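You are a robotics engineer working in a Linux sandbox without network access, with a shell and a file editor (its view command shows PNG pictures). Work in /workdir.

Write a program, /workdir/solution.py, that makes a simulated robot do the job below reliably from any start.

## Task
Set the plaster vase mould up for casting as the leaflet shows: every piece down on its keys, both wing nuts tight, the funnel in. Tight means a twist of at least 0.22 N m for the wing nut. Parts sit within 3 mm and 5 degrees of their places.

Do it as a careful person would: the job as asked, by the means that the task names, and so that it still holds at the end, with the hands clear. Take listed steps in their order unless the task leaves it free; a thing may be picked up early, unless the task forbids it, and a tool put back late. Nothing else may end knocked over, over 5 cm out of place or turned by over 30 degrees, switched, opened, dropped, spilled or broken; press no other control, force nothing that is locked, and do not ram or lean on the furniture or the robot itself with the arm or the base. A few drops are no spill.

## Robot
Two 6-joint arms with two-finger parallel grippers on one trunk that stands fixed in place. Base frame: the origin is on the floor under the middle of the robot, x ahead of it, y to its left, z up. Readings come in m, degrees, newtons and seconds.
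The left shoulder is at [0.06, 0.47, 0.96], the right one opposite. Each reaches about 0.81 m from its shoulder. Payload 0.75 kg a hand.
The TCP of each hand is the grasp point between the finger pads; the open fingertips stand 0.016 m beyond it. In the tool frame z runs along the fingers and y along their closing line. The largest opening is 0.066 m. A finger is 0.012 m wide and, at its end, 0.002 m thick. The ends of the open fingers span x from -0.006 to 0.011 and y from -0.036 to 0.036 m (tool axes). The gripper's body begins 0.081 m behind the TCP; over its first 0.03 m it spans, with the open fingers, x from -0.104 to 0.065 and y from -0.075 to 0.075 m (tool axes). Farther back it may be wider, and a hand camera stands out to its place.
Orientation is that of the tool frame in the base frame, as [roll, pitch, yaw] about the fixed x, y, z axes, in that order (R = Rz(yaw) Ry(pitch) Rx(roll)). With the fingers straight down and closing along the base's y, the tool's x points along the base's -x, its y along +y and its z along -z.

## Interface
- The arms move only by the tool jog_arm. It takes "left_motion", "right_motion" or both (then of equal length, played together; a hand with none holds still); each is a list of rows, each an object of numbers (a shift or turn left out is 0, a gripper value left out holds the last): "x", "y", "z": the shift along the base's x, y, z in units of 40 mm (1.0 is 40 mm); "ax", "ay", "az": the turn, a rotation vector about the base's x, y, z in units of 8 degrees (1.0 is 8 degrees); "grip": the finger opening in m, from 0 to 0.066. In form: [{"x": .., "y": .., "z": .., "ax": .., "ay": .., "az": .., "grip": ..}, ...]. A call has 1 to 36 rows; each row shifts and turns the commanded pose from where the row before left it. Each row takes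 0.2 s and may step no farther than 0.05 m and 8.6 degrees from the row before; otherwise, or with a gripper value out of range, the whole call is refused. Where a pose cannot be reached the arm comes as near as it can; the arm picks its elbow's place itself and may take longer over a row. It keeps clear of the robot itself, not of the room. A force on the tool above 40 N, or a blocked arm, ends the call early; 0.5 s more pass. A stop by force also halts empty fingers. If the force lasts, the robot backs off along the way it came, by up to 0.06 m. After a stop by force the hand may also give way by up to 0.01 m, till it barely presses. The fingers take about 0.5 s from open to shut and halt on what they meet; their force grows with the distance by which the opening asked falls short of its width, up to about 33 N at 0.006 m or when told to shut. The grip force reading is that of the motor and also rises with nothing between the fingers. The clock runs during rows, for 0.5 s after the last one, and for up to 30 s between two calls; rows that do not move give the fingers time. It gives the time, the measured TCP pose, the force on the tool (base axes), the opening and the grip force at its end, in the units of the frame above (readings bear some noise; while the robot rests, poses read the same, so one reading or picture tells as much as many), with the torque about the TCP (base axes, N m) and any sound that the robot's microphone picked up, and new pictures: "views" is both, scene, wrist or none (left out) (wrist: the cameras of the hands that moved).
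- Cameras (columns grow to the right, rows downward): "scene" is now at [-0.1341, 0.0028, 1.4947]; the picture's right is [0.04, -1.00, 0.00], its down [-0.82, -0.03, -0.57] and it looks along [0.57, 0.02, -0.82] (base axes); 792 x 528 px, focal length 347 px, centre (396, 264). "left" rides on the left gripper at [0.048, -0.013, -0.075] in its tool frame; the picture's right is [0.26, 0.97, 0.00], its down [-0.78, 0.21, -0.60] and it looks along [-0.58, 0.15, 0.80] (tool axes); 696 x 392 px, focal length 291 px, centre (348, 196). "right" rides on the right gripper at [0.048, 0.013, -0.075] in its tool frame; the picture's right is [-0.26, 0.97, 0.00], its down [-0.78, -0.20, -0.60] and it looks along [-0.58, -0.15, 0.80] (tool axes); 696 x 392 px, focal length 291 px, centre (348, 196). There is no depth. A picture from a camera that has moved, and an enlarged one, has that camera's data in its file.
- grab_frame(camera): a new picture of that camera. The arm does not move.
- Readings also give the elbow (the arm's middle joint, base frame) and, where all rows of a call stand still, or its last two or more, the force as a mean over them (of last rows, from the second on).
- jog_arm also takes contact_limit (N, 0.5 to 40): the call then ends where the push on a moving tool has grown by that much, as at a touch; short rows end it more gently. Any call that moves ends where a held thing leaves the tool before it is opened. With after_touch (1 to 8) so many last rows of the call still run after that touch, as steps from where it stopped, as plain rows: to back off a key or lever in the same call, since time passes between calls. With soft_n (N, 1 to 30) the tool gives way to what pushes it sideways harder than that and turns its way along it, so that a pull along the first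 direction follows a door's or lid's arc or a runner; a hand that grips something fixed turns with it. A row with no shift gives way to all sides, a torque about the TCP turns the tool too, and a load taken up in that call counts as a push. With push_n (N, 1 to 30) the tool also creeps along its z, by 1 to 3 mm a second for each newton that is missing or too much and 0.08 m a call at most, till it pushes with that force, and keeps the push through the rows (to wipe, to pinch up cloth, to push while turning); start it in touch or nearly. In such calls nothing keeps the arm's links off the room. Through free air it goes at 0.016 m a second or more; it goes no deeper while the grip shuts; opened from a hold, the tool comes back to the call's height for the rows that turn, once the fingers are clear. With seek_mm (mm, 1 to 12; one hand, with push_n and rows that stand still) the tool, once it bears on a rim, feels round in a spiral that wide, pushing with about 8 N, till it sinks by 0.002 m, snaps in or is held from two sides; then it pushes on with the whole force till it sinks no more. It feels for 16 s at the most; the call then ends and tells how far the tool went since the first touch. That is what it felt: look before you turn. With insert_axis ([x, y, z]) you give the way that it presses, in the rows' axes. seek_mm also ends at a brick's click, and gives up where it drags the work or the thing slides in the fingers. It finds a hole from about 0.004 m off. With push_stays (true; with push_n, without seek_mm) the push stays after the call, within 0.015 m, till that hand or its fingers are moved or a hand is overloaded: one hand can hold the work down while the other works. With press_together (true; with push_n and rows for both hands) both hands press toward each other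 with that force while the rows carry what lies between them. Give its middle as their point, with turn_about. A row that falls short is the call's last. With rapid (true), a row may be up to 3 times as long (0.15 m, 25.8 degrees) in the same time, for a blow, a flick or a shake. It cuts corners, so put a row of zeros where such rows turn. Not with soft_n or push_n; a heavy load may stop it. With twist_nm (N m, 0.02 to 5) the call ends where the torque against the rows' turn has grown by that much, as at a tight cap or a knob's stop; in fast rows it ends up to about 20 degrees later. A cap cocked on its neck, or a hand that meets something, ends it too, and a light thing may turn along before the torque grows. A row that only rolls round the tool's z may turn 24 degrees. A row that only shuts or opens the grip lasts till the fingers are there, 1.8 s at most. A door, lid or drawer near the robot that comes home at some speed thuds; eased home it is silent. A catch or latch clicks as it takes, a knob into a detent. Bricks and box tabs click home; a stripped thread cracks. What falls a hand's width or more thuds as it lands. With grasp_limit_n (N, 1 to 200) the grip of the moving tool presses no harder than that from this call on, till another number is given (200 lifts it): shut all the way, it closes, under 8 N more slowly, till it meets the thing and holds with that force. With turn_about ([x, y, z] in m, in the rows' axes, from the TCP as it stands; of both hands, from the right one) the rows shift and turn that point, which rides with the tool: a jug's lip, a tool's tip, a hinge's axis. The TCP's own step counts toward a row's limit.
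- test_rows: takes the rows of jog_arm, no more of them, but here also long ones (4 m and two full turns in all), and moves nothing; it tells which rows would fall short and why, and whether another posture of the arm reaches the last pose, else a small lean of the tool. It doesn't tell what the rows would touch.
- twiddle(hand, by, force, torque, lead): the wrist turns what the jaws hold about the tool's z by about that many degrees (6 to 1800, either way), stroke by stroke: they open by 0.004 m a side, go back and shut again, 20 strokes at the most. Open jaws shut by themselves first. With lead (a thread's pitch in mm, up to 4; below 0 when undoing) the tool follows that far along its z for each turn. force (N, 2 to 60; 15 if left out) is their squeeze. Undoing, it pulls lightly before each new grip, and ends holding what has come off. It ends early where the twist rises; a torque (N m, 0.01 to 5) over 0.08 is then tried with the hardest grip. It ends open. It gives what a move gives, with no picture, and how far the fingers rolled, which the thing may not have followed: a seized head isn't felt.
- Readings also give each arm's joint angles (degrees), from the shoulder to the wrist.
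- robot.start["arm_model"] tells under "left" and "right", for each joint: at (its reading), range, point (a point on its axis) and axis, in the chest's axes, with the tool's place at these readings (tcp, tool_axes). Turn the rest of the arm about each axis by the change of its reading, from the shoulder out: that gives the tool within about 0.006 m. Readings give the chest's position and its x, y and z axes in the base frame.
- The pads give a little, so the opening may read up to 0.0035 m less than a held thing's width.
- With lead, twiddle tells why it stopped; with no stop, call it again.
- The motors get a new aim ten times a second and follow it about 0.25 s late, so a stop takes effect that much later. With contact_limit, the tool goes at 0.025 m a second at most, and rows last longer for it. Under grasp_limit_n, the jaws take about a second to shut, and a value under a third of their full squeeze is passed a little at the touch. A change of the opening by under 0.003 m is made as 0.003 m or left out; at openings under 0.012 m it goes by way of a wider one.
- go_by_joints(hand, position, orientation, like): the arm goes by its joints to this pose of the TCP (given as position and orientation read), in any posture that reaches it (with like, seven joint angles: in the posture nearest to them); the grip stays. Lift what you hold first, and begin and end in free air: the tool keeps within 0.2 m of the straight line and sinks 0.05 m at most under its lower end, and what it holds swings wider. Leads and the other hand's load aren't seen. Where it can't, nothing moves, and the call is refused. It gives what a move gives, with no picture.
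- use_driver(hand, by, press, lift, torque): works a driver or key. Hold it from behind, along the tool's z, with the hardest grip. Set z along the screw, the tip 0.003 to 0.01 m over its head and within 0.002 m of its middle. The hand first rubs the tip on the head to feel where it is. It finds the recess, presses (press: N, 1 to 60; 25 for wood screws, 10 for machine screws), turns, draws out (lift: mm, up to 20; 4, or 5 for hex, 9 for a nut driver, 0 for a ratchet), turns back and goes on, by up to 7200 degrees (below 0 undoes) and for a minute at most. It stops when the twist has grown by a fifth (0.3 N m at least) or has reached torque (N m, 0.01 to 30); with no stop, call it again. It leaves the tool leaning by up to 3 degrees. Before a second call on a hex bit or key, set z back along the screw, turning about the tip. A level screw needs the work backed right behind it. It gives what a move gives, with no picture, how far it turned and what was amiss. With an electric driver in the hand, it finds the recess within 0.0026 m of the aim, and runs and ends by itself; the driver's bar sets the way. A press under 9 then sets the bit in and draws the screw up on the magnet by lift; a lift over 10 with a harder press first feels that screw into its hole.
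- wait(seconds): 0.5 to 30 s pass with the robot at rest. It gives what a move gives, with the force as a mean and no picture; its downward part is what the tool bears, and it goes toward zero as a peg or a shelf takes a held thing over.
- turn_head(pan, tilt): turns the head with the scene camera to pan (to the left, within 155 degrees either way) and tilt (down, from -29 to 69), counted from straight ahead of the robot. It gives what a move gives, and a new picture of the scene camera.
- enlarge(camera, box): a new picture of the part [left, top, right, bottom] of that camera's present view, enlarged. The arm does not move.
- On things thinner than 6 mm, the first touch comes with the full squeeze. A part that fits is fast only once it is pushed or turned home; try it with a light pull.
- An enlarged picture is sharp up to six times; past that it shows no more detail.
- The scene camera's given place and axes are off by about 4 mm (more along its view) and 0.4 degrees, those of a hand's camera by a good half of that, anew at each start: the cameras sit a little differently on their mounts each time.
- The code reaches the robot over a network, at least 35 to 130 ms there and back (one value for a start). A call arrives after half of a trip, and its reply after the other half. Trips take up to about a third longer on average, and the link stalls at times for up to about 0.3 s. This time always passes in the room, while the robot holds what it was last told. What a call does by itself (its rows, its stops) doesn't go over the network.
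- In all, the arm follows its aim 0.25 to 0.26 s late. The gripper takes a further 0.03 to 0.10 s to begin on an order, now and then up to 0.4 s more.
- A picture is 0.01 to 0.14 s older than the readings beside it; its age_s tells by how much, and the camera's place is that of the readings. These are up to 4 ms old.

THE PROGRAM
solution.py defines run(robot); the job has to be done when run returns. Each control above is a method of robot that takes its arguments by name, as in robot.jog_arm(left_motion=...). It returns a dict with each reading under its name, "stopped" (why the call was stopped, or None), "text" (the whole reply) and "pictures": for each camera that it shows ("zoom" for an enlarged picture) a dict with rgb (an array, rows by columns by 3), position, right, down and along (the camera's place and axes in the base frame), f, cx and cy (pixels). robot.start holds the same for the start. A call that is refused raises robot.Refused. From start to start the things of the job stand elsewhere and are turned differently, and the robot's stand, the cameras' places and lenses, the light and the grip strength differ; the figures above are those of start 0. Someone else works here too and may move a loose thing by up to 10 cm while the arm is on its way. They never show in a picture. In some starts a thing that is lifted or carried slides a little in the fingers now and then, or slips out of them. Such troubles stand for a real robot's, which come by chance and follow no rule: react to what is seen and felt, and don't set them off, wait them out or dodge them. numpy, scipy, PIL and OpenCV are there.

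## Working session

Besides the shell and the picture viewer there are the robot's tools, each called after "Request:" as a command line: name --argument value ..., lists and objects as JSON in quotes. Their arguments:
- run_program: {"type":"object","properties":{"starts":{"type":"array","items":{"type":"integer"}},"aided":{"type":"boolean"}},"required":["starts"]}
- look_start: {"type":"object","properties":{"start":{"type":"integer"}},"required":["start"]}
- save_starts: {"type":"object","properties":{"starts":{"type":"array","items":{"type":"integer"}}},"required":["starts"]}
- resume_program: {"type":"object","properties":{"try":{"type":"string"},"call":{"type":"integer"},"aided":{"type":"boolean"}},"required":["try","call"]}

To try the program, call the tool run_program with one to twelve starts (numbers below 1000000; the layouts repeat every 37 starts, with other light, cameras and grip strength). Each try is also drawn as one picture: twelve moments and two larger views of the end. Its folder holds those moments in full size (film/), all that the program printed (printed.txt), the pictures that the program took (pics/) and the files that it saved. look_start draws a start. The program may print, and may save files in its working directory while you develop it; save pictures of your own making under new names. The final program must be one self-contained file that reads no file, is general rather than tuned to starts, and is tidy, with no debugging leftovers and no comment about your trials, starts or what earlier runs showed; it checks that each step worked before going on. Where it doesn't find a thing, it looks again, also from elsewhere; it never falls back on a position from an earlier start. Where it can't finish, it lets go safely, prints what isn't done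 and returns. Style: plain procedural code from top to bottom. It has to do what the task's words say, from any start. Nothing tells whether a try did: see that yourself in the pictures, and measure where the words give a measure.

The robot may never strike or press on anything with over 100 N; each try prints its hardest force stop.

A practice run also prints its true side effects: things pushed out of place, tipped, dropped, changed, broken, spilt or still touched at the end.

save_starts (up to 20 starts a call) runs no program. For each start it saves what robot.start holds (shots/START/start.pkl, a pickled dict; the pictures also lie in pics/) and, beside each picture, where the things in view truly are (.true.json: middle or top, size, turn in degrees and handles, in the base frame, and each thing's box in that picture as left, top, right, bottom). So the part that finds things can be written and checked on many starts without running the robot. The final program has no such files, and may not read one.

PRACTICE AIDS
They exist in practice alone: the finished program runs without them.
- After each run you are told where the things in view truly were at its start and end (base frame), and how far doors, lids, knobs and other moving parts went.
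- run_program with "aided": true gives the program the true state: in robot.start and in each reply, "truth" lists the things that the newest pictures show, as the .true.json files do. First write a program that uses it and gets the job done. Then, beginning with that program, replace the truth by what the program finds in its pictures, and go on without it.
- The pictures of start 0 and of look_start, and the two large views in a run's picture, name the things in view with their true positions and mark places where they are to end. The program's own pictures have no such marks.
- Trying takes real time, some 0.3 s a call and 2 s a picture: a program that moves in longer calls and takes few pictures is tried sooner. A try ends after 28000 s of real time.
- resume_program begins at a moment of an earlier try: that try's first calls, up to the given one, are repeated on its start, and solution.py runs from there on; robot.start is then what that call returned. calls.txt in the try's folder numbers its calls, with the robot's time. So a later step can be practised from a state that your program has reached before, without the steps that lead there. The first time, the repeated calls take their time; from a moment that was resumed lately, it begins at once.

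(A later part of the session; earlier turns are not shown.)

```bash
cd /workdir/dev; cat p0_head.py p1_shapes.py
```

```text
"""Sets the plaster vase mould up for casting: foot, halves, top, bar, wing nuts, funnel."""
import contextlib
import functools
import itertools
from types import SimpleNamespace

import cv2
import numpy as np
from scipy.optimize import lsq_linear
from scipy.spatial import ConvexHull
from scipy.spatial.transform import Rotation

MM = 0.001
X, Y, Z = np.eye(3)
np.set_printoptions(precision=4, suppress=True, linewidth=170)  # DBG
DBG = []  # DBG
SHOWN = [0]  # DBG
def show(view, poses, names, forms, tag, second=None):  # DBG
    ims = []  # DBG
    for v in (view, second) if second else (view,):  # DBG
        im = v["rgb"].clip(0, 255).astype("uint8")[..., ::-1].copy()  # DBG
        for n in names:  # DBG
            for p in visible_edges(v, poses, n, forms)[1]: cv2.circle(im, tuple((p * 16).astype(int).tolist()), 10, (0, 0, 255), -1, cv2.LINE_AA, 4)  # DBG
        ims.append(cv2.copyMakeBorder(im, 0, 528 - im.shape[0], 0, 0, cv2.BORDER_CONSTANT) if second else im)  # DBG
    SHOWN[0] += 1; cv2.imwrite(f"o{SHOWN[0]:03d}_{tag}.jpg", np.hstack(ims)); dbg(f"      [o{SHOWN[0]:03d}]")  # DBG
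def dbg(*a): DBG.append(' '.join(str(x) for x in a)); open('dbg.txt', 'a').write(DBG[-1] + '\n')  # DBG


# ---------------------------------------------------------------- poses

def pose(at=(0, 0, 0), turn=(0, 0, 0)):
    """A 4 x 4 pose from a position and a rotation vector in degrees."""
    T = np.eye(4)
    T[:3, :3] = cv2.Rodrigues(np.radians(np.array(turn, float)))[0]
    T[:3, 3] = at
    return T


def flat(x, y, z, yaw=0.0):
    return pose((x, y, z), (0, 0, yaw))


def inv(T):
    back = np.eye(4)
    back[:3, :3] = T[:3, :3].T
    back[:3, 3] = -T[:3, :3].T @ T[:3, 3]
    return back


def carry(T, points):
    return np.asarray(points) @ T[:3, :3].T + T[:3, 3]


def size(v):
    return float(np.linalg.norm(v))


def yaw_of(T):
    return float(np.degrees(np.arctan2(T[1, 0], T[0, 0])))


def tilt_of(T):
    return float(np.degrees(np.arccos(np.clip(T[2, 2], -1, 1))))


def wrap(angle, period=360.0):
    return (angle + period / 2) % period - period / 2


def gap(goal, now):
    """Shift (m) and turn (degrees), in the outer axes, that take one pose to another."""
    turn = Rotation.from_matrix(goal[:3, :3] @ now[:3, :3].T).as_rotvec(degrees=True)
    return goal[:3, 3] - now[:3, 3], turn


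def nudged(T, shift=(0, 0, 0), turn=(0, 0, 0)):
    """The pose shifted, and turned about its own origin, in the outer axes."""
    new = pose(T[:3, 3] + shift, turn)
    new[:3, :3] = new[:3, :3] @ T[:3, :3]
    return new


def raised(T, height):
    return nudged(T, (0, 0, height))


# ---------------------------------------------------------------- shapes (drawn in mm)
# An edge sample is a row: point, tangent, the normals of its two faces, 1 if it is a hollow edge.

def line(a, b, face1, face2, step=2.0):
    a, b = np.array(a, float), np.array(b, float)
    count = max(2, round(size(b - a) / step))
    points = a + np.outer((np.arange(count) + 0.5) / count, b - a)
    rest = np.r_[(b - a) / size(b - a), face1, face2, 0]
    return np.c_[points * MM, np.tile(rest, (count, 1))]


def arc(x, y, z, radius, face=1, wall=1, slope=0.0, hollow=0, span=360, step=2.0):
    """A level circle between a flat face (up or down) and a wall (outward or inward)."""
    count = max(8, round(np.radians(span) * radius / step))
    a = np.radians(span) * ((np.arange(count) + 0.5) / count - 0.5)
    c, s, o = np.cos(a), np.sin(a), np.zeros(count)
    return np.c_[(x + radius * c) * MM, (y + radius * s) * MM, o + z * MM, -s, c, o,
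                 o, o, o + face, wall * c, wall * s, o + slope, o + hollow]


def block(length, width, height, notch=(0, 0)):
    """Edges of a block; notch gives the radii of a cavity in its -x face, below and above."""
    a, b, edges = length / 2, width / 2, []
    for z, face, radius in ((0, -Z, notch[0]), (height, Z, notch[1])):
        edges.append(line((a, -b, z), (a, b, z), face, X))
        for s in (-1, 1):
            edges.append(line((-a, s * b, z), (a, s * b, z), face, s * Y))
            edges.append(line((-a, s * radius, z), (-a, s * b, z), face, -X))
    for sx, sy in itertools.product((-1, 1), repeat=2):
        edges.append(line((sx * a, sy * b, 0), (sx * a, sy * b, height), sx * X, sy * Y))
    return edges


def box(xs, ys, zs):
    return np.array(list(itertools.product(xs, ys, zs)), float)


def drum(x, y, z0, r0, z1, r1):
    a = np.radians(np.arange(0, 360, 45))
    return np.vstack([np.c_[x + r * np.cos(a), y + r * np.sin(a), 0 * a + z]
                      for z, r in ((z0, r0), (z1, r1))])


def solid(corners):
    """The planes of the convex body round these corners."""
    planes = ConvexHull(np.array(corners, float) * MM).equations
    return planes[np.unique(planes.round(6), axis=0, return_index=True)[1]]


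def shape(dims, edges, solids, cones=(), keys=(), period=180, tint=(0, 0, 0)):
    """cones are x, y, z0, r0, z1, r1; keys stand on the top face; period is the symmetry."""
    edges, cones, top = list(edges), list(cones), dims[2]
    for x, y in keys:
        edges += [arc(x, y, top + KEY_HEIGHT, KEY_TIP, slope=0.37),
                  arc(x, y, top, KEY_ROOT, slope=0.37, hollow=1)]
        cones.append((x, y, top, KEY_ROOT, top + KEY_HEIGHT, KEY_TIP))
    edges = np.vstack(edges)
    face = box(*(np.linspace(-0.4, 0.4, int(d / 12) + 2) * d for d in dims[:2]), [top]) * MM
    walls = [drum(x, y, z, r, z, r)[:8:2] * MM for x, y, z0, r0, z1, r1 in cones
             for z, r in np.linspace((z0, r0), (z1, r1), int((z1 - z0) / 6) + 2)]
    return {"dims": np.array(dims) * MM, "edges": edges, "period": period, "tint": np.array(tint),
            "cones": np.array(cones, float).reshape(-1, 6) * MM, "solids": [solid(s) for s in solids],
            "corners": np.vstack(solids) * MM, "face": face, "skin": np.vstack([edges[::3, :3], face] + walls)}


def slab(dims, extra=(), notch=(0, 0), solids=(), **more):
    body = box((-dims[0] / 2, dims[0] / 2), (-dims[1] / 2, dims[1] / 2), (0, dims[2]))
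    return shape(dims, block(*dims, notch) + list(extra), [body] + list(solids), **more)


def half(notch, keys, tint):
    return slab((56, 56, 36), [arc(-28, 0, 36, notch[1], wall=-1, span=180)], notch,
                keys=keys, period=360, tint=tint)


def wing_nut():
    edges = [arc(0, 0, HUB_TOP, 8.55, step=0.8), arc(0, 0, HUB_TOP, 4.4, wall=-1, step=0.5),
             arc(0, 0, 0, 9, face=-1, step=1.2)]
    solids = [drum(0, 0, 0, 8.8, HUB_TOP - 0.3, 8.8)]
    for s in (-1, 1):
        rim = [np.array([s * r, 0, z])
               for r, z in ((9, 2.3), (14, 3), (20, 14), (19, 19.9), (14, 19.9), (8.8, 11.4))]
        faces = [s * np.cross(b - a, Y) / size(b - a) * -1 for a, b in zip(rim, rim[1:])]
        for k, face in enumerate(faces):
            edges += [line(rim[k] + 1.9 * side, rim[k + 1] + 1.9 * side, face, side, 1.0)
                      for side in (Y, -Y)]
            if k:
                edges.append(line(rim[k] - 1.6 * Y, rim[k] + 1.6 * Y, faces[k - 1], face, 1.0))
        solids.append([p + 1.9 * side for p in rim for side in (Y, -Y)])
    return shape((40, 18, 20), edges, solids, [(0, 0, 0.5, 9, HUB_TOP - 0.5, 9)])


def funnel():
    edges = [arc(0, 0, 52, 25, step=1.5), arc(0, 0, 52, 23, wall=-1, slope=0.6, step=1.5),
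             arc(0, 0, 0, 7.2, face=-1, slope=-0.6, step=1.0), arc(0, 0, SPOUT, 13.3, face=-1, slope=-0.6)]
    return shape((50, 50, 52), edges,
                 [np.vstack([drum(0, 0, SPOUT, 13.3, 42, 25), drum(0, 0, 43, 25, 51.7, 25)]),
                  drum(0, 0, 3, 8.5, SPOUT, 8.5)],
                 [(0, 0, 3, 8.55, SPOUT, 8.55), (0, 0, SPOUT, 13.3, 42, 25), (0, 0, 42, 25, 52, 25)],
                 period=1, tint=(-1, 2, -1))


@functools.lru_cache
def gripper(opening):
    """The fingers' edges, and the bodies of fingers, rail, wrist and cameras, in the tool frame."""
    edges, solids = [], []
    for s in (-1, 1):
        mirror, out = np.array([1, s, 1]), np.array([0, opening / MM / 2, 0])
        a, b, c, d, e = ((np.array(p) + out) * mirror for p in FINGER_EDGES)
        edges += [line(a, (b[0], a[1], a[2]), -s * Y, Z, 0.5), line(a, c, -s * Y, -X), line(d, e, s * Y, X)]
        solids.append((np.vstack([box((-2, 10), (-0.5, 4), [16.5]), box((-27, 25), (5, 30), [-45]),
                                  box((-30, 30), (7, 32), [-68])]) + out) * mirror)
    solids += [box((-26, 26), (-77, 77), (-108, -78)), box((-40, 35), (-30, 30), (-230, -95)),
               box((44, 65), (-23, 23), (-97, -73)),
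               np.vstack([box([-104], (-23, 23), [-94]), box([-60], (-23, 23), [-112]),
                          box((-115, -40), (-23, 23), [-135]), box([-115], (-23, 23), [-115])])]
    return shape((0, 0, 0), edges, solids)


KEY_ROOT, KEY_TIP, KEY_HEIGHT = 5.45, 3.55, 5.6
ROD_X, ROD_TOP, HUB_TOP, SPOUT = 76, 148, 10.9, 24
FINGER_EDGES = [(-0.6, -0.6, 15), (7.5, -0.6, 15), (-13.9, 3.1, -22), (8.7, 2.8, 15), (16.4, 17.9, -22)]
SHAPES = {
    "base": shape((200, 110, 14),
                  block(199.8, 109.3, 13.7) + [arc(x, 0, ROD_TOP, 3.05, slope=1, step=0.7) for x in (-ROD_X, ROD_X)],
                  [box((-99.9, 99.9), (-54.6, 54.6), (0, 13.7))]
                  + [drum(x, 0, 14, 3.7, ROD_TOP - 1, 3.7) for x in (-ROD_X, ROD_X)],
                  cones=[(x, 0, low, r, high, r) for x in (-ROD_X, ROD_X)
                         for low, high, r in ((16, 116, 3.7), (120, ROD_TOP - 2, 3.95))],
                  keys=[(-40, 0), (40, 0)]),
    "foot": slab((112, 56, 18), keys=itertools.product((-45, 45), (-17, 17))),
    "blue": half((12, 19.8), [(3, -18), (3, 18)], (-1, 0, 1)),
    "pink": half((20, 9.4), [(17, -9.5), (17, 9.5)], (2, -1, -1)),
    "top": slab((112, 56, 16), [arc(0, 0, 16, 9.5, wall=-1, step=1)], tint=(1, 1, -2)),
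    "bar": slab((184, 36, 12), [arc(x, 0, 12, r, wall=-1, step=1)
                                for x, r in ((-ROD_X, 4.9), (0, 9.5), (ROD_X, 4.9))]),
    "nut": wing_nut(),
    "funnel": funnel(),
    "board": slab((800, 320, 10), [arc(200, 0, 26, 15, step=1), arc(200, 0, 26, 8, wall=-1, step=1)],
                  solids=[drum(200, 0, 10, 15, 25.7, 15)], cones=[(200, 0, 10, 15, 26, 15)], period=360),
}

PARTS = ["foot", "blue1", "blue2", "pink1", "pink2", "top", "bar", "nut1", "nut2", "funnel"]
FORMS = {name: SHAPES[name.rstrip("12")] for name in PARTS + ["base", "board"]}
TABLE, BOARD = 0.75, 0.76
```

```bash
cd /workdir/dev; cat p2_fit.py p3_arm.py
```

```text
# ---------------------------------------------------------------- fitting shapes to pictures
# A view rides on a rig (a hand or the head); poses maps the names of rigs and things to poses.

def camera_pose(picture):
    T = np.eye(4)
    axes = np.array([picture[k] for k in ("right", "down", "along")], float).T
    u, _, vt = np.linalg.svd(axes)
    T[:3, :3], T[:3, 3] = u @ vt, picture["position"]
    return T


def make_view(picture, rig, mount):
    return {"rig": rig, "mount": mount, "f": picture["f"], "blurs": {},
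            "centre": np.array([picture["cx"], picture["cy"]]) - 0.5,
            "rgb": np.asarray(picture["rgb"], np.float32)[..., :3]}


def blurred(view, step):
    if step not in view["blurs"]:
        view["blurs"][step] = cv2.GaussianBlur(view["rgb"], (0, 0), 0.8 * step)
    return view["blurs"][step]


def project(view, camera, points):
    """Pixels and depths of points."""
    q = (points - camera[:3, 3]) @ camera[:3, :3]
    depth = np.maximum(q[..., 2], 1e-3)
    return view["centre"] + view["f"] * q[..., :2] / depth[..., None], depth


def sample(image, pixels):
    pixels = pixels.astype(np.float32)
    return cv2.remap(image, pixels[..., 0], pixels[..., 1], cv2.INTER_LINEAR,
                     borderMode=cv2.BORDER_REPLICATE)


def within(view, pixels, margin=3):
    height, width = view["rgb"].shape[:2]
    return np.all((pixels >= margin) & (pixels <= (width - 1 - margin, height - 1 - margin)), axis=-1)


def hidden(points, eye, solids):
    """Which points lie behind one of the solids, given as (planes, pose); the eye's own housing aside."""
    behind = np.zeros(len(points), bool)
    for planes, T in solids:
        planes = planes @ inv(T) + (0, 0, 0, 0.2 * MM)
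        at_eye = planes @ np.r_[eye, 1]
        if at_eye.max() > 0.005:
            at_points = points @ planes[:, :3].T + planes[:, 3]
            rate = at_eye - at_points
            cross = -at_points / np.where(np.abs(rate) < 1e-12, 1e-12, rate)
            enter = np.where(rate < 0, cross, 0).max(axis=1)
            leave = np.where(rate >= 0, cross, 1).min(axis=1)
            behind |= np.maximum(enter, 0) < np.minimum(leave, 1)
    return behind


def outline(form, eye):
    """Points and tangents of the edges that face an eye, all in the thing's own frame."""
    edges = form["edges"]
    sight = eye - edges[:, :3]
    sight /= np.linalg.norm(sight, axis=1)[:, None]
    one, two = (np.sum(sight * edges[:, k:k + 3], axis=1) for k in (6, 9))
    low, high = np.minimum(one, two), np.maximum(one, two)
    shown = np.where(edges[:, 12] > 0, low > 0.05, high > 0.05)
    rows = [edges[shown, :6]]
    for x, y, z0, r0, z1, r1 in form["cones"]:
        spread = (r0 + (r1 - r0) / (z1 - z0) * (eye[2] - z0)) / np.hypot(eye[0] - x, eye[1] - y)
        if abs(spread) < 0.95:
            for side in (-1, 1):
                a = np.arctan2(eye[1] - y, eye[0] - x) + side * np.arccos(spread)
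                ends = [np.array([x + r * np.cos(a), y + r * np.sin(a), z]) / MM
                        for z, r in ((z0, r0), (z1, r1))]
                rows.append(line(*ends, Z, Z)[:, :6])
    rows = np.vstack(rows)
    return rows[:, :3], rows[:, 3:]


def visible_edges(view, poses, name, forms):
    """The thing's edge samples that a view shows: own points, pixels, picture normals, depths."""
    camera, T = poses[view["rig"]] @ view["mount"], poses[name]
    own, tangents = outline(forms[name], carry(inv(T), camera[:3, 3]))
    points = carry(T, own)
    pixels, depth = project(view, camera, points)
    along = project(view, camera, points + 1e-4 * tangents @ T[:3, :3].T)[0] - pixels
    length = np.linalg.norm(along, axis=1)
    keep = within(view, pixels) & (depth > 0.015) & (length * depth / view["f"] > 2e-5)
    keep[keep] = ~hidden(points[keep], camera[:3, 3], solids_of(poses, forms))
    normals = along[keep, ::-1] * (-1, 1) / length[keep, None]
    return own[keep], pixels[keep], normals, depth[keep]


def solids_of(poses, forms):
    return [(planes, poses[name]) for name, form in forms.items() if name in poses
            for planes in form["solids"]]


def edges_across(view, pixels, normals, spread):
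    """Offsets and strengths of the picture's edges along each sample's normal."""
    step = int(np.clip(np.median(spread) / 2.5, 1, 4))
    count = int(np.clip(3 * spread.max() / step + 2, 4, 30))
    offsets = step * np.arange(-count, count + 1.0)
    grid = pixels[:, None] + offsets[:, None] * normals[:, None]
    along = normals[:, None, ::-1] * (1, -1)
    colours = sum(sample(blurred(view, step), grid + k * step * along) for k in (-1.5, 0, 1.5)) / 3
    change = (colours[:, 2:] - colours[:, :-2]) / 2
    grey = change.mean(axis=2, keepdims=True)
    slope = np.linalg.norm(grey + 2 * (change - grey), axis=2)
    before, peak, after = slope[:, :-2], slope[:, 1:-1], slope[:, 2:]
    fine = 0.5 * (before - after) / np.minimum(before - 2 * peak + after, -1e-6)
    strength = np.where((peak >= before) & (peak > after), peak ** 2 / (peak ** 2 + 64), 0)
    return offsets[2:-2] + step * np.clip(fine, -0.5, 0.5), strength


def fit(links, poses, forms, free, spreads=(2.0, 1.2, 0.7, 0.4, 0.25)):
    """Moves the free poses till the edges of each (view, thing) link lie on the picture's.

    free maps a name to (expected pose, its slack in mm and degrees about the outer axes).
    Gives for each link the share of its samples that lie on an edge, and their number.
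    """
    column = {name: 6 * k for k, name in enumerate(free)}
    support = [(0.0, 0)] * len(links)
    for spread_mm in spreads:
        traces = []
        for k, (view, name) in enumerate(links):
            own, pixels, normals, depth = visible_edges(view, poses, name, forms)
            support[k] = (0.0, 0)
            if len(own) >= 4:
                spread = np.maximum(spread_mm * MM * view["f"] / depth, 0.8)
                traces.append((k, own, pixels, normals, spread,
                               *edges_across(view, pixels, normals, spread)))
        for _ in range(3):
            H, g = np.zeros((6 * len(free),) * 2), np.zeros(6 * len(free))
            for name, (expected, slack) in free.items():
                shift, turn = gap(expected, poses[name])
                weight = 1 / np.r_[np.array(slack[:3]) * MM, np.radians(slack[3:])] ** 2
                span = np.arange(6) + column[name]
                H[span, span] += weight
                g[span] += weight * np.r_[shift, np.radians(turn)]
            for k, own, pixels, normals, spread, offsets, strength in traces:
                view, name = links[k]
                camera, points = poses[view["rig"]] @ view["mount"], carry(poses[name], own)
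                now, depth = project(view, camera, points)
                miss = offsets - np.sum((now - pixels) * normals, axis=1)[:, None]
                pull = strength * np.exp(-0.5 * (miss / spread[:, None]) ** 2)
                total = pull.sum(axis=1)
                support[k] = (float(np.mean(pull.max(axis=1) > 0.15)), len(own))
                error = np.sum(pull * miss, axis=1) / (total + 1e-9)
                weight = total / (total + 0.2) / (1.0 + spread ** 2)
                inward = np.c_[normals * view["f"], -np.sum(normals * (now - view["centre"]), axis=1)]
                rate = inward / depth[:, None] @ camera[:3, :3].T
                J = np.zeros((len(own), len(g)))
                for key, sign in ((name, 1), (view["rig"], -1)):
                    if key in free:
                        lever = np.cross(points - poses[key][:3, 3], rate)
                        J[:, column[key]:column[key] + 6] += sign * np.c_[rate, lever]
                H += J.T @ (J * weight[:, None])
                g += J.T @ (weight * error)
            step = np.linalg.solve(H, g)
            for name, c in column.items():
                poses[name] = nudged(poses[name], step[c:c + 3], np.degrees(step[c + 3:c + 6]))
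    return support


def edge_maps(rgb, bins=8):
    """For each of some directions, how clearly an edge runs across it at each pixel."""
    smooth = cv2.GaussianBlur(rgb, (0, 0), 0.7)
    smooth = 2 * smooth - smooth.mean(axis=2, keepdims=True)
    gx, gy = (cv2.Sobel(smooth, cv2.CV_32F, *d) / 8 for d in ((1, 0), (0, 1)))
    xx, xy, yy = (np.einsum("ijk,ijk->ij", a, b) for a, b in ((gx, gx), (gx, gy), (gy, gy)))
    maps = []
    for a in np.arange(bins) * np.pi / bins:
        across = (xx - yy) * np.float32(np.cos(2 * a)) + xy * np.float32(2 * np.sin(2 * a))
        maps.append(across / (xx + yy + 100))
    return np.array(maps)


def direction_bins(normals, bins):
    return np.round(np.arctan2(normals[:, 1], normals[:, 0]) * bins / np.pi).astype(np.int32) % bins


def votes(maps, pixels, normals, low, high):
    """Mean edge match of the samples for each whole shift from low up to high (column, row)."""
    bins, height, width = maps.shape
    total = np.zeros((high[1] - low[1], high[0] - low[0]), np.float32)
    for (u, v), k in zip(np.round(pixels).astype(int) + low, direction_bins(normals, bins)):
        u0, v0 = max(u, 0), max(v, 0)
        u1, v1 = min(u + total.shape[1], width), min(v + total.shape[0], height)
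        if u1 > u0 and v1 > v0:
            total[v0 - v:v1 - v, u0 - u:u1 - u] += maps[k, v0:v1, u0:u1]
    return total / max(len(pixels), 1)


def peaks(score, count, apart):
    """The (value, column, row) of the highest separate peaks."""
    score, found = score.copy(), []
    for _ in range(count):
        _, value, _, (u, v) = cv2.minMaxLoc(score)
        found.append((value, u, v))
        cv2.circle(score, (u, v), apart, -1.0, -1)
    return found


def edge_finder(view, names, poses, forms, mover, scales):
    """For moves of a thing or rig, given in multiples of the scales, how the things' edge samples shift
    in a view (mm), and a function that tells how well each move brings them onto the picture's edges."""
    camera = poses[view["rig"]] @ view["mount"]
    seen = [visible_edges(view, poses, name, forms) for name in names]
    points = np.vstack([carry(poses[name], own) for name, (own, *_) in zip(names, seen)])
    pixels, normals, depth = (np.concatenate([s[k] for s in seen]) for k in (1, 2, 3))
    if len(points) < 12:
        return None
    per_mm = view["f"] * MM / np.median(depth)
    zoom = min(1.0, 1 / (per_mm * np.clip(np.ptp(pixels, axis=0).max() / per_mm / 60, 0.6, 1.3)))
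    maps = edge_maps(cv2.resize(view["rgb"], None, fx=zoom, fy=zoom, interpolation=cv2.INTER_AREA))
    maps = np.pad([cv2.GaussianBlur(m, (0, 0), 1.0) for m in maps], ((0, 0), (1, 1), (1, 1)))
    few = np.linspace(0, len(points) - 1, min(len(points), 150)).astype(int)
    points, pixels, which = points[few], pixels[few], direction_bins(normals[few], len(maps))
    rates = []
    for move in np.diag(scales) * (-0.1 if view["rig"] == mover else 0.1):
        moved = carry(nudged(poses[mover], move[:3] * MM, move[3:]) @ inv(poses[mover]), points)
        rates.append(10 * zoom * (project(view, camera, moved)[0] - pixels))
    rates, start = np.float32(rates), np.float32((pixels + 0.5) * zoom + 1)

    def match(moves):
        u, v = ((start[:, k] + np.float32(moves) @ rates[..., k]).clip(0, maps.shape[2 - k] - 1).astype(np.int32)
                for k in (0, 1))
        return maps.take((which * maps.shape[1] + v) * maps.shape[2] + u).mean(axis=1)

    return rates.reshape(6, -1) / np.sqrt(len(few)), match


def likely_places(links, poses, forms, mover, slack, count=4):
    """Poses of a thing or rig, within some times its slack, at which the links' edges meet the pictures'."""
    finders = []
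    for view in {id(view): view for view, _ in links}.values():
        names = [name for seen, name in links if seen is view and (view["rig"] == mover) != (name == mover)]
        finders += filter(None, [names and edge_finder(view, names, poses, forms, mover, np.array(slack, float))])
    if not finders:
        return []

    def score(moves):
        return np.mean([match(moves) for _, match in finders], axis=0) - 0.004 * np.sum(moves ** 2, axis=1)

    rates, chance = np.hstack([rate for rate, _ in finders]), np.random.default_rng(0)
    moves = chance.normal(size=(40000, 6)) * chance.uniform(0.2, 1, (40000, 1))
    moves = moves[np.argsort(-score(moves))[:150]]
    for cells in (1.5, 1.2, 0.9, 0.7, 0.5, 0.3):
        spread = np.linalg.inv(rates @ rates.T / cells ** 2 + np.eye(6) * 4)
        trials = moves[:, None] + chance.multivariate_normal(np.zeros(6), spread, (len(moves), 40))
        trials[:, 0] = moves
        scores = score(trials.reshape(-1, 6)).reshape(len(moves), -1)
        moves = trials[np.arange(len(moves)), scores.argmax(axis=1)][np.argsort(-scores.max(axis=1))]
    best = []
    for move in moves:
        if len(best) < count and all(size((move - other) @ rates) > 3 for other in best):
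            best.append(move)
    return [nudged(poses[mover], (move * slack)[:3] * MM, (move * slack)[3:]) for move in best]


# ---------------------------------------------------------------- the arms' kinematics

JOINTS = [0, 1, 3, 4, 5, 6]
PLAY = np.array([0.11, 0.8, 0.36, 0.14, 0.15, 0.15])  # degrees of aim that friction swallows
STILL = np.array([0.04, 0.1, 0.1, 0.1, 0.1, 0.15])  # a joint with less to turn is left to its friction
SAG = np.array([0, -0.9, -0.5, 0, 0.1, 0])  # the aim that bears the arm's weight, before any is learned
OFFSETS = np.array([1, 1, 1.5, 3, 3, 3, 5, 3, 3])  # how far the joints (degrees) and the whole arm (mm) may read wrong
STRETCHED = 22.0  # the elbow's angle with the arm all but straight
WIDE = 0.066


def read_pose(reply, hand):
    T = pose(reply[hand + "_position"])
    T[:3, :3] = Rotation.from_euler("xyz", reply[hand + "_orientation"], degrees=True).as_matrix()
    return T


def new_arm(start, hand):
    """An arm's geometry, from the robot's own model, and what is known of its state."""
    model, chest = start["arm_model"][hand], np.array(start["chest position"])
    points, read = np.array(model["point"])[JOINTS] + chest, read_pose(start, hand)
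    tool = pose(model["tcp"] + chest)
    tool[:3, :3] = Rotation.from_matrix(np.array(model["tool_axes"]).T).as_matrix()
    at = np.array(model["at"])[JOINTS]
    return SimpleNamespace(
        name=hand, side=1 if hand == "left" else -1, points=points, tool=tool, at=at,
        axes=np.array(model["axis"])[JOINTS], limits=np.array(model["range"])[JOINTS],
        shoulder=points[1], hand_length=size(tool[:3, 3] - points[4]),
        reach=size(points[2] - points[1]) + size(points[4] - points[2]),
        told_mount=inv(read) @ camera_pose(start["pictures"][hand]), mount=None,
        read=read, aim=read, angles=at, bias=SAG, doubt=10.0,
        offsets=np.zeros(9), spread=np.diag(OFFSETS ** 2), error=(np.zeros(3), np.zeros(3)), width=start[hand + "_width"], held=None, hold=None, parked=False, shunned=[])


def forward(arm, angles):
    """The tool's pose at these joint angles, and its shift (m) and turn for a degree of each."""
    T, axes, points = np.eye(4), [], []
    for point, axis, change in zip(arm.points, arm.axes, angles - arm.at):
        axes.append(T[:3, :3] @ axis)
        points.append(carry(T, point))
        joint = pose(point, axis * change)
        joint[:3, 3] -= joint[:3, :3] @ point
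        T = T @ joint
    T = T @ arm.tool
    return T, np.c_[np.radians(np.cross(axes, T[:3, 3] - np.array(points))), axes].T


def solve_joints(arm, goal, angles, bounded=True):
    """The joint angles for a pose. Near the end of its reach or of a joint, the tool leans and keeps its place."""
    low, high = arm.limits[:, 0] + 6, arm.limits[:, 1] - 6
    low[2], low[5], high[5] = STRETCHED, -np.inf, np.inf
    weights = np.repeat([10 / MM, 1], 3)
    for _ in range(15):
        T, J = forward(arm, angles)
        J, miss = J * weights[:, None], np.concatenate(gap(goal, T)) * weights
        step = np.linalg.lstsq(J, miss, rcond=1e-7)[0]
        if bounded and np.any((angles + step < low) | (angles + step > high)):
            step = lsq_linear(J, miss, (low - angles, high - angles), method="bvls").x
        angles = angles + step * min(1.0, 25 / (np.abs(step).max() + 1e-9))
        if np.abs(step).max() < 1e-2:
            break
    return angles


def wrist_of(arm, T):
    """From the shoulder to the wrist, for this pose of the tool."""
    return T[:3, 3] - arm.hand_length * T[:3, 2] - arm.shoulder


def spare_reach(arm, T):
    return arm.reach - size(wrist_of(arm, T))


def posture(arm, T):
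    """The elbow-up joint angles for a pose of the tool."""
    wrist = wrist_of(arm, T)
    azimuth = np.degrees(np.arctan2(wrist[1], wrist[0]))
    roll = arm.side * wrap(yaw_of(T) - 180 - azimuth)
    angles = solve_joints(arm, T, np.array([-arm.side * azimuth, 25, 85, 0, 65, roll]))
    angles[5] = wrap(angles[5])
    return angles


def upright(at, yaw, lean=0.0):
    """A pose of the tool with its fingers down; a lean takes the wrist toward the camera's side."""
    return pose(at, (0, 0, yaw)) @ pose(turn=(0, 180 - lean, 0))


def true_pose(arm):
    return nudged(arm.read, *arm.error)


def as_read(arm, T):
    return nudged(T, -arm.error[0], -arm.error[1])


def error_rates(arm, angles):
    """How the tool's error (mm, degrees) follows from the offsets of the joints and of the whole arm."""
    return np.c_[forward(arm, angles)[1] / np.repeat([MM, 1], 3)[:, None], np.eye(6)[:, :3]]


def expected_error(arm, angles):
    error = error_rates(arm, angles) @ arm.offsets
    return error[:3] * MM, error[3:]


def learn_error(arm):
    """Refines the arm's offsets by the error that has just been seen."""
    rates, spread = error_rates(arm, arm.angles), arm.spread + np.diag((0.08 * OFFSETS) ** 2)
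    gain = spread @ rates.T @ np.linalg.inv(rates @ spread @ rates.T + np.diag(np.repeat([2.0, 0.7], 3) ** 2))
    arm.offsets = arm.offsets + gain @ (np.r_[arm.error[0] / MM, arm.error[1]] - rates @ arm.offsets)
    arm.spread = spread - gain @ rates @ spread


# ---------------------------------------------------------------- moving

def note(job, reply):
    """Takes in a reply's readings."""
    job.reply = reply
    for arm in job.arms:
        arm.read, arm.width = read_pose(reply, arm.name), reply[arm.name + "_width"]
        arm.angles = solve_joints(arm, arm.read, np.array(reply[arm.name + "_joint angles"])[JOINTS], False)
    return reply


def rows_of(plans):
    """For each step of the (arm, aims) pairs, a row for each arm; long steps are split."""
    steps = []
    for gaps in zip(*([gap(b, a) for a, b in zip([arm.aim] + aims, aims)] for arm, aims in plans)):
        count = int(max(max(size(shift) / 0.045, size(turn) / 8.3) for shift, turn in gaps)) + 1
        rows = [np.r_[shift / 0.04, turn / 8] / count for shift, turn in gaps]
        steps += [[dict(zip(("x", "y", "z", "ax", "ay", "az"), row.tolist())) for row in rows] for _ in range(count)]
    return steps


def jog(job, plans, grip=None, **options):
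    """Plays the aims of (arm, aims) pairs together; tells whether all of it ran."""
    steps = rows_of(plans)
    for row in steps[0] if grip is not None else []:
        row["grip"] = float(grip)
    for first in range(0, len(steps), 36):
        motions = {arm.name + "_motion": [step[k] for step in steps[first:first + 36]]
                   for k, (arm, _) in enumerate(plans)}
        reply = note(job, job.robot.jog_arm(views="none", **motions, **options))
        ran = not reply["stopped"] and "out of reach" not in reply["text"]
        if reply.get("sound"): dbg("SOUND", reply["sound"], reply["time_s"])  # DBG
        for arm, aims in plans:
            arm.aim, arm.doubt, arm.parked = (aims[-1], arm.doubt, False) if ran else (arm.read, 10.0, False)
        if not ran:
            dbg("STOPPED", reply["time_s"], reply["stopped"], [l for l in reply["text"].split("\n") if "reach" in l])  # DBG
            return False
    return True


def set_grip(job, arms, opening, **options):
    jog(job, [(arm, [arm.aim] * 3) for arm in arms], opening, **options)


def led_aims(arm, path):
    """Aims for a path of joint angles that lead each joint by its play, in the way it turns."""
    aims, turned, way = [], arm.angles, np.zeros(6)
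    for angles in path:
        moves = np.abs(angles - turned) > STILL
        way, turned = np.where(moves, np.sign(angles - turned), way), np.where(moves, angles, turned)
        aims.append(forward(arm, angles + arm.bias + way * PLAY)[0])
    return aims


def follow(job, paths, free=True, **options):
    """Moves (arm, joint path) pairs together. In free air a share of the miss at the end is learned,
    the larger the farther the arm has come."""
    for arm, path in paths:
        arm.doubt += 0.15 + (size(gap(forward(arm, path[-1])[0], arm.read)[0]) / 0.025) ** 2
    before = [arm.angles for arm, _ in paths]  # DBG
    ran = jog(job, [(arm, led_aims(arm, path + path[-1:])) for arm, path in paths], **options)
    for (arm, path), b in zip(paths, before): open("moves.txt", "a").write(f"{job.reply['time_s']} {arm.name[0]} {int(free)} n{len(path)} want {(path[-1] - b).round(2)} miss {(path[-1] - arm.angles).round(2)} bias {arm.bias.round(2)} d {arm.doubt:.1f} mm {(gap(arm.read, forward(arm, path[-1])[0])[0] / MM).round(1)}\n")  # DBG
    if ran and free:
        for arm, path in paths:
            miss = path[-1] - arm.angles
            arm.doubt = arm.doubt / (arm.doubt + 1)
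            arm.bias = arm.bias + arm.doubt * miss * min(1.0, 2.5 / (np.abs(miss).max() + 1e-9))
    return ran


def eased(count):
    """Shares of a way, from rest to rest, that take no step longer than one in count."""
    steps = np.minimum(np.minimum(np.arange(1, count + 3), np.arange(count + 2, 0, -1)), 3)
    return np.cumsum(steps) / steps.sum()


def straight(arm, angles, goal, step=0.012):
    """The joint path from these angles along a straight line to a pose, as the arm reads it."""
    start, path = forward(arm, angles)[0], []
    shift, turn = gap(goal, start)
    for share in eased(int(max(size(shift) / step, size(turn) / 3)) + 1):
        angles = solve_joints(arm, nudged(start, share * shift, share * turn), angles)
        path.append(angles)
    return path


def swept(arm, angles, goal):
    """The joint path on which all joints turn evenly from these angles to those."""
    shares = np.linspace(0, 1, 6)[:, None]
    stations = [forward(arm, between)[0] for between in angles + shares * (goal - angles)]
    gaps = [gap(b, a) for a, b in zip(stations, stations[1:])]
    count = int(5 * max(max(size(shift) / 0.03, size(turn) / 6.5) for shift, turn in gaps)) + 1
    return list(angles + eased(count)[:, None] * (goal - angles))


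def shift_by(job, arm, shift, step=0.012, **options):
    return follow(job, [(arm, straight(arm, arm.angles, nudged(arm.read, shift), step))], **options)


def glide(job, arm, goal, step=0.012, **options):
    """Moves the tool along a straight line to a true pose."""
    return follow(job, [(arm, straight(arm, arm.angles, as_read(arm, goal), step))], **options)


def miss_of(arm, goal, points):
    """How far the worst of these points of the tool is off; its height counts less."""
    off = carry(goal, points) - carry(true_pose(arm), points)
    return max(np.linalg.norm(off[:, :2], axis=1).max(), 0.7 * np.abs(off[:, 2]).max())


def settle(job, arm, goal, points, slack):
    """Corrects the tool till these points of it are within the slack of a true pose."""
    for attempt in range(8):
        dbg("   settle", round(miss_of(arm, goal, points) / MM, 1), *((g * k).round(1) for g, k in zip(gap(goal, true_pose(arm)), (1000, 1))))  # DBG
        if miss_of(arm, goal, points) < slack * max(1, attempt / 4):
            break
        if not glide(job, arm, goal):
            return False
    return miss_of(arm, goal, points) < 2.5 * slack
```

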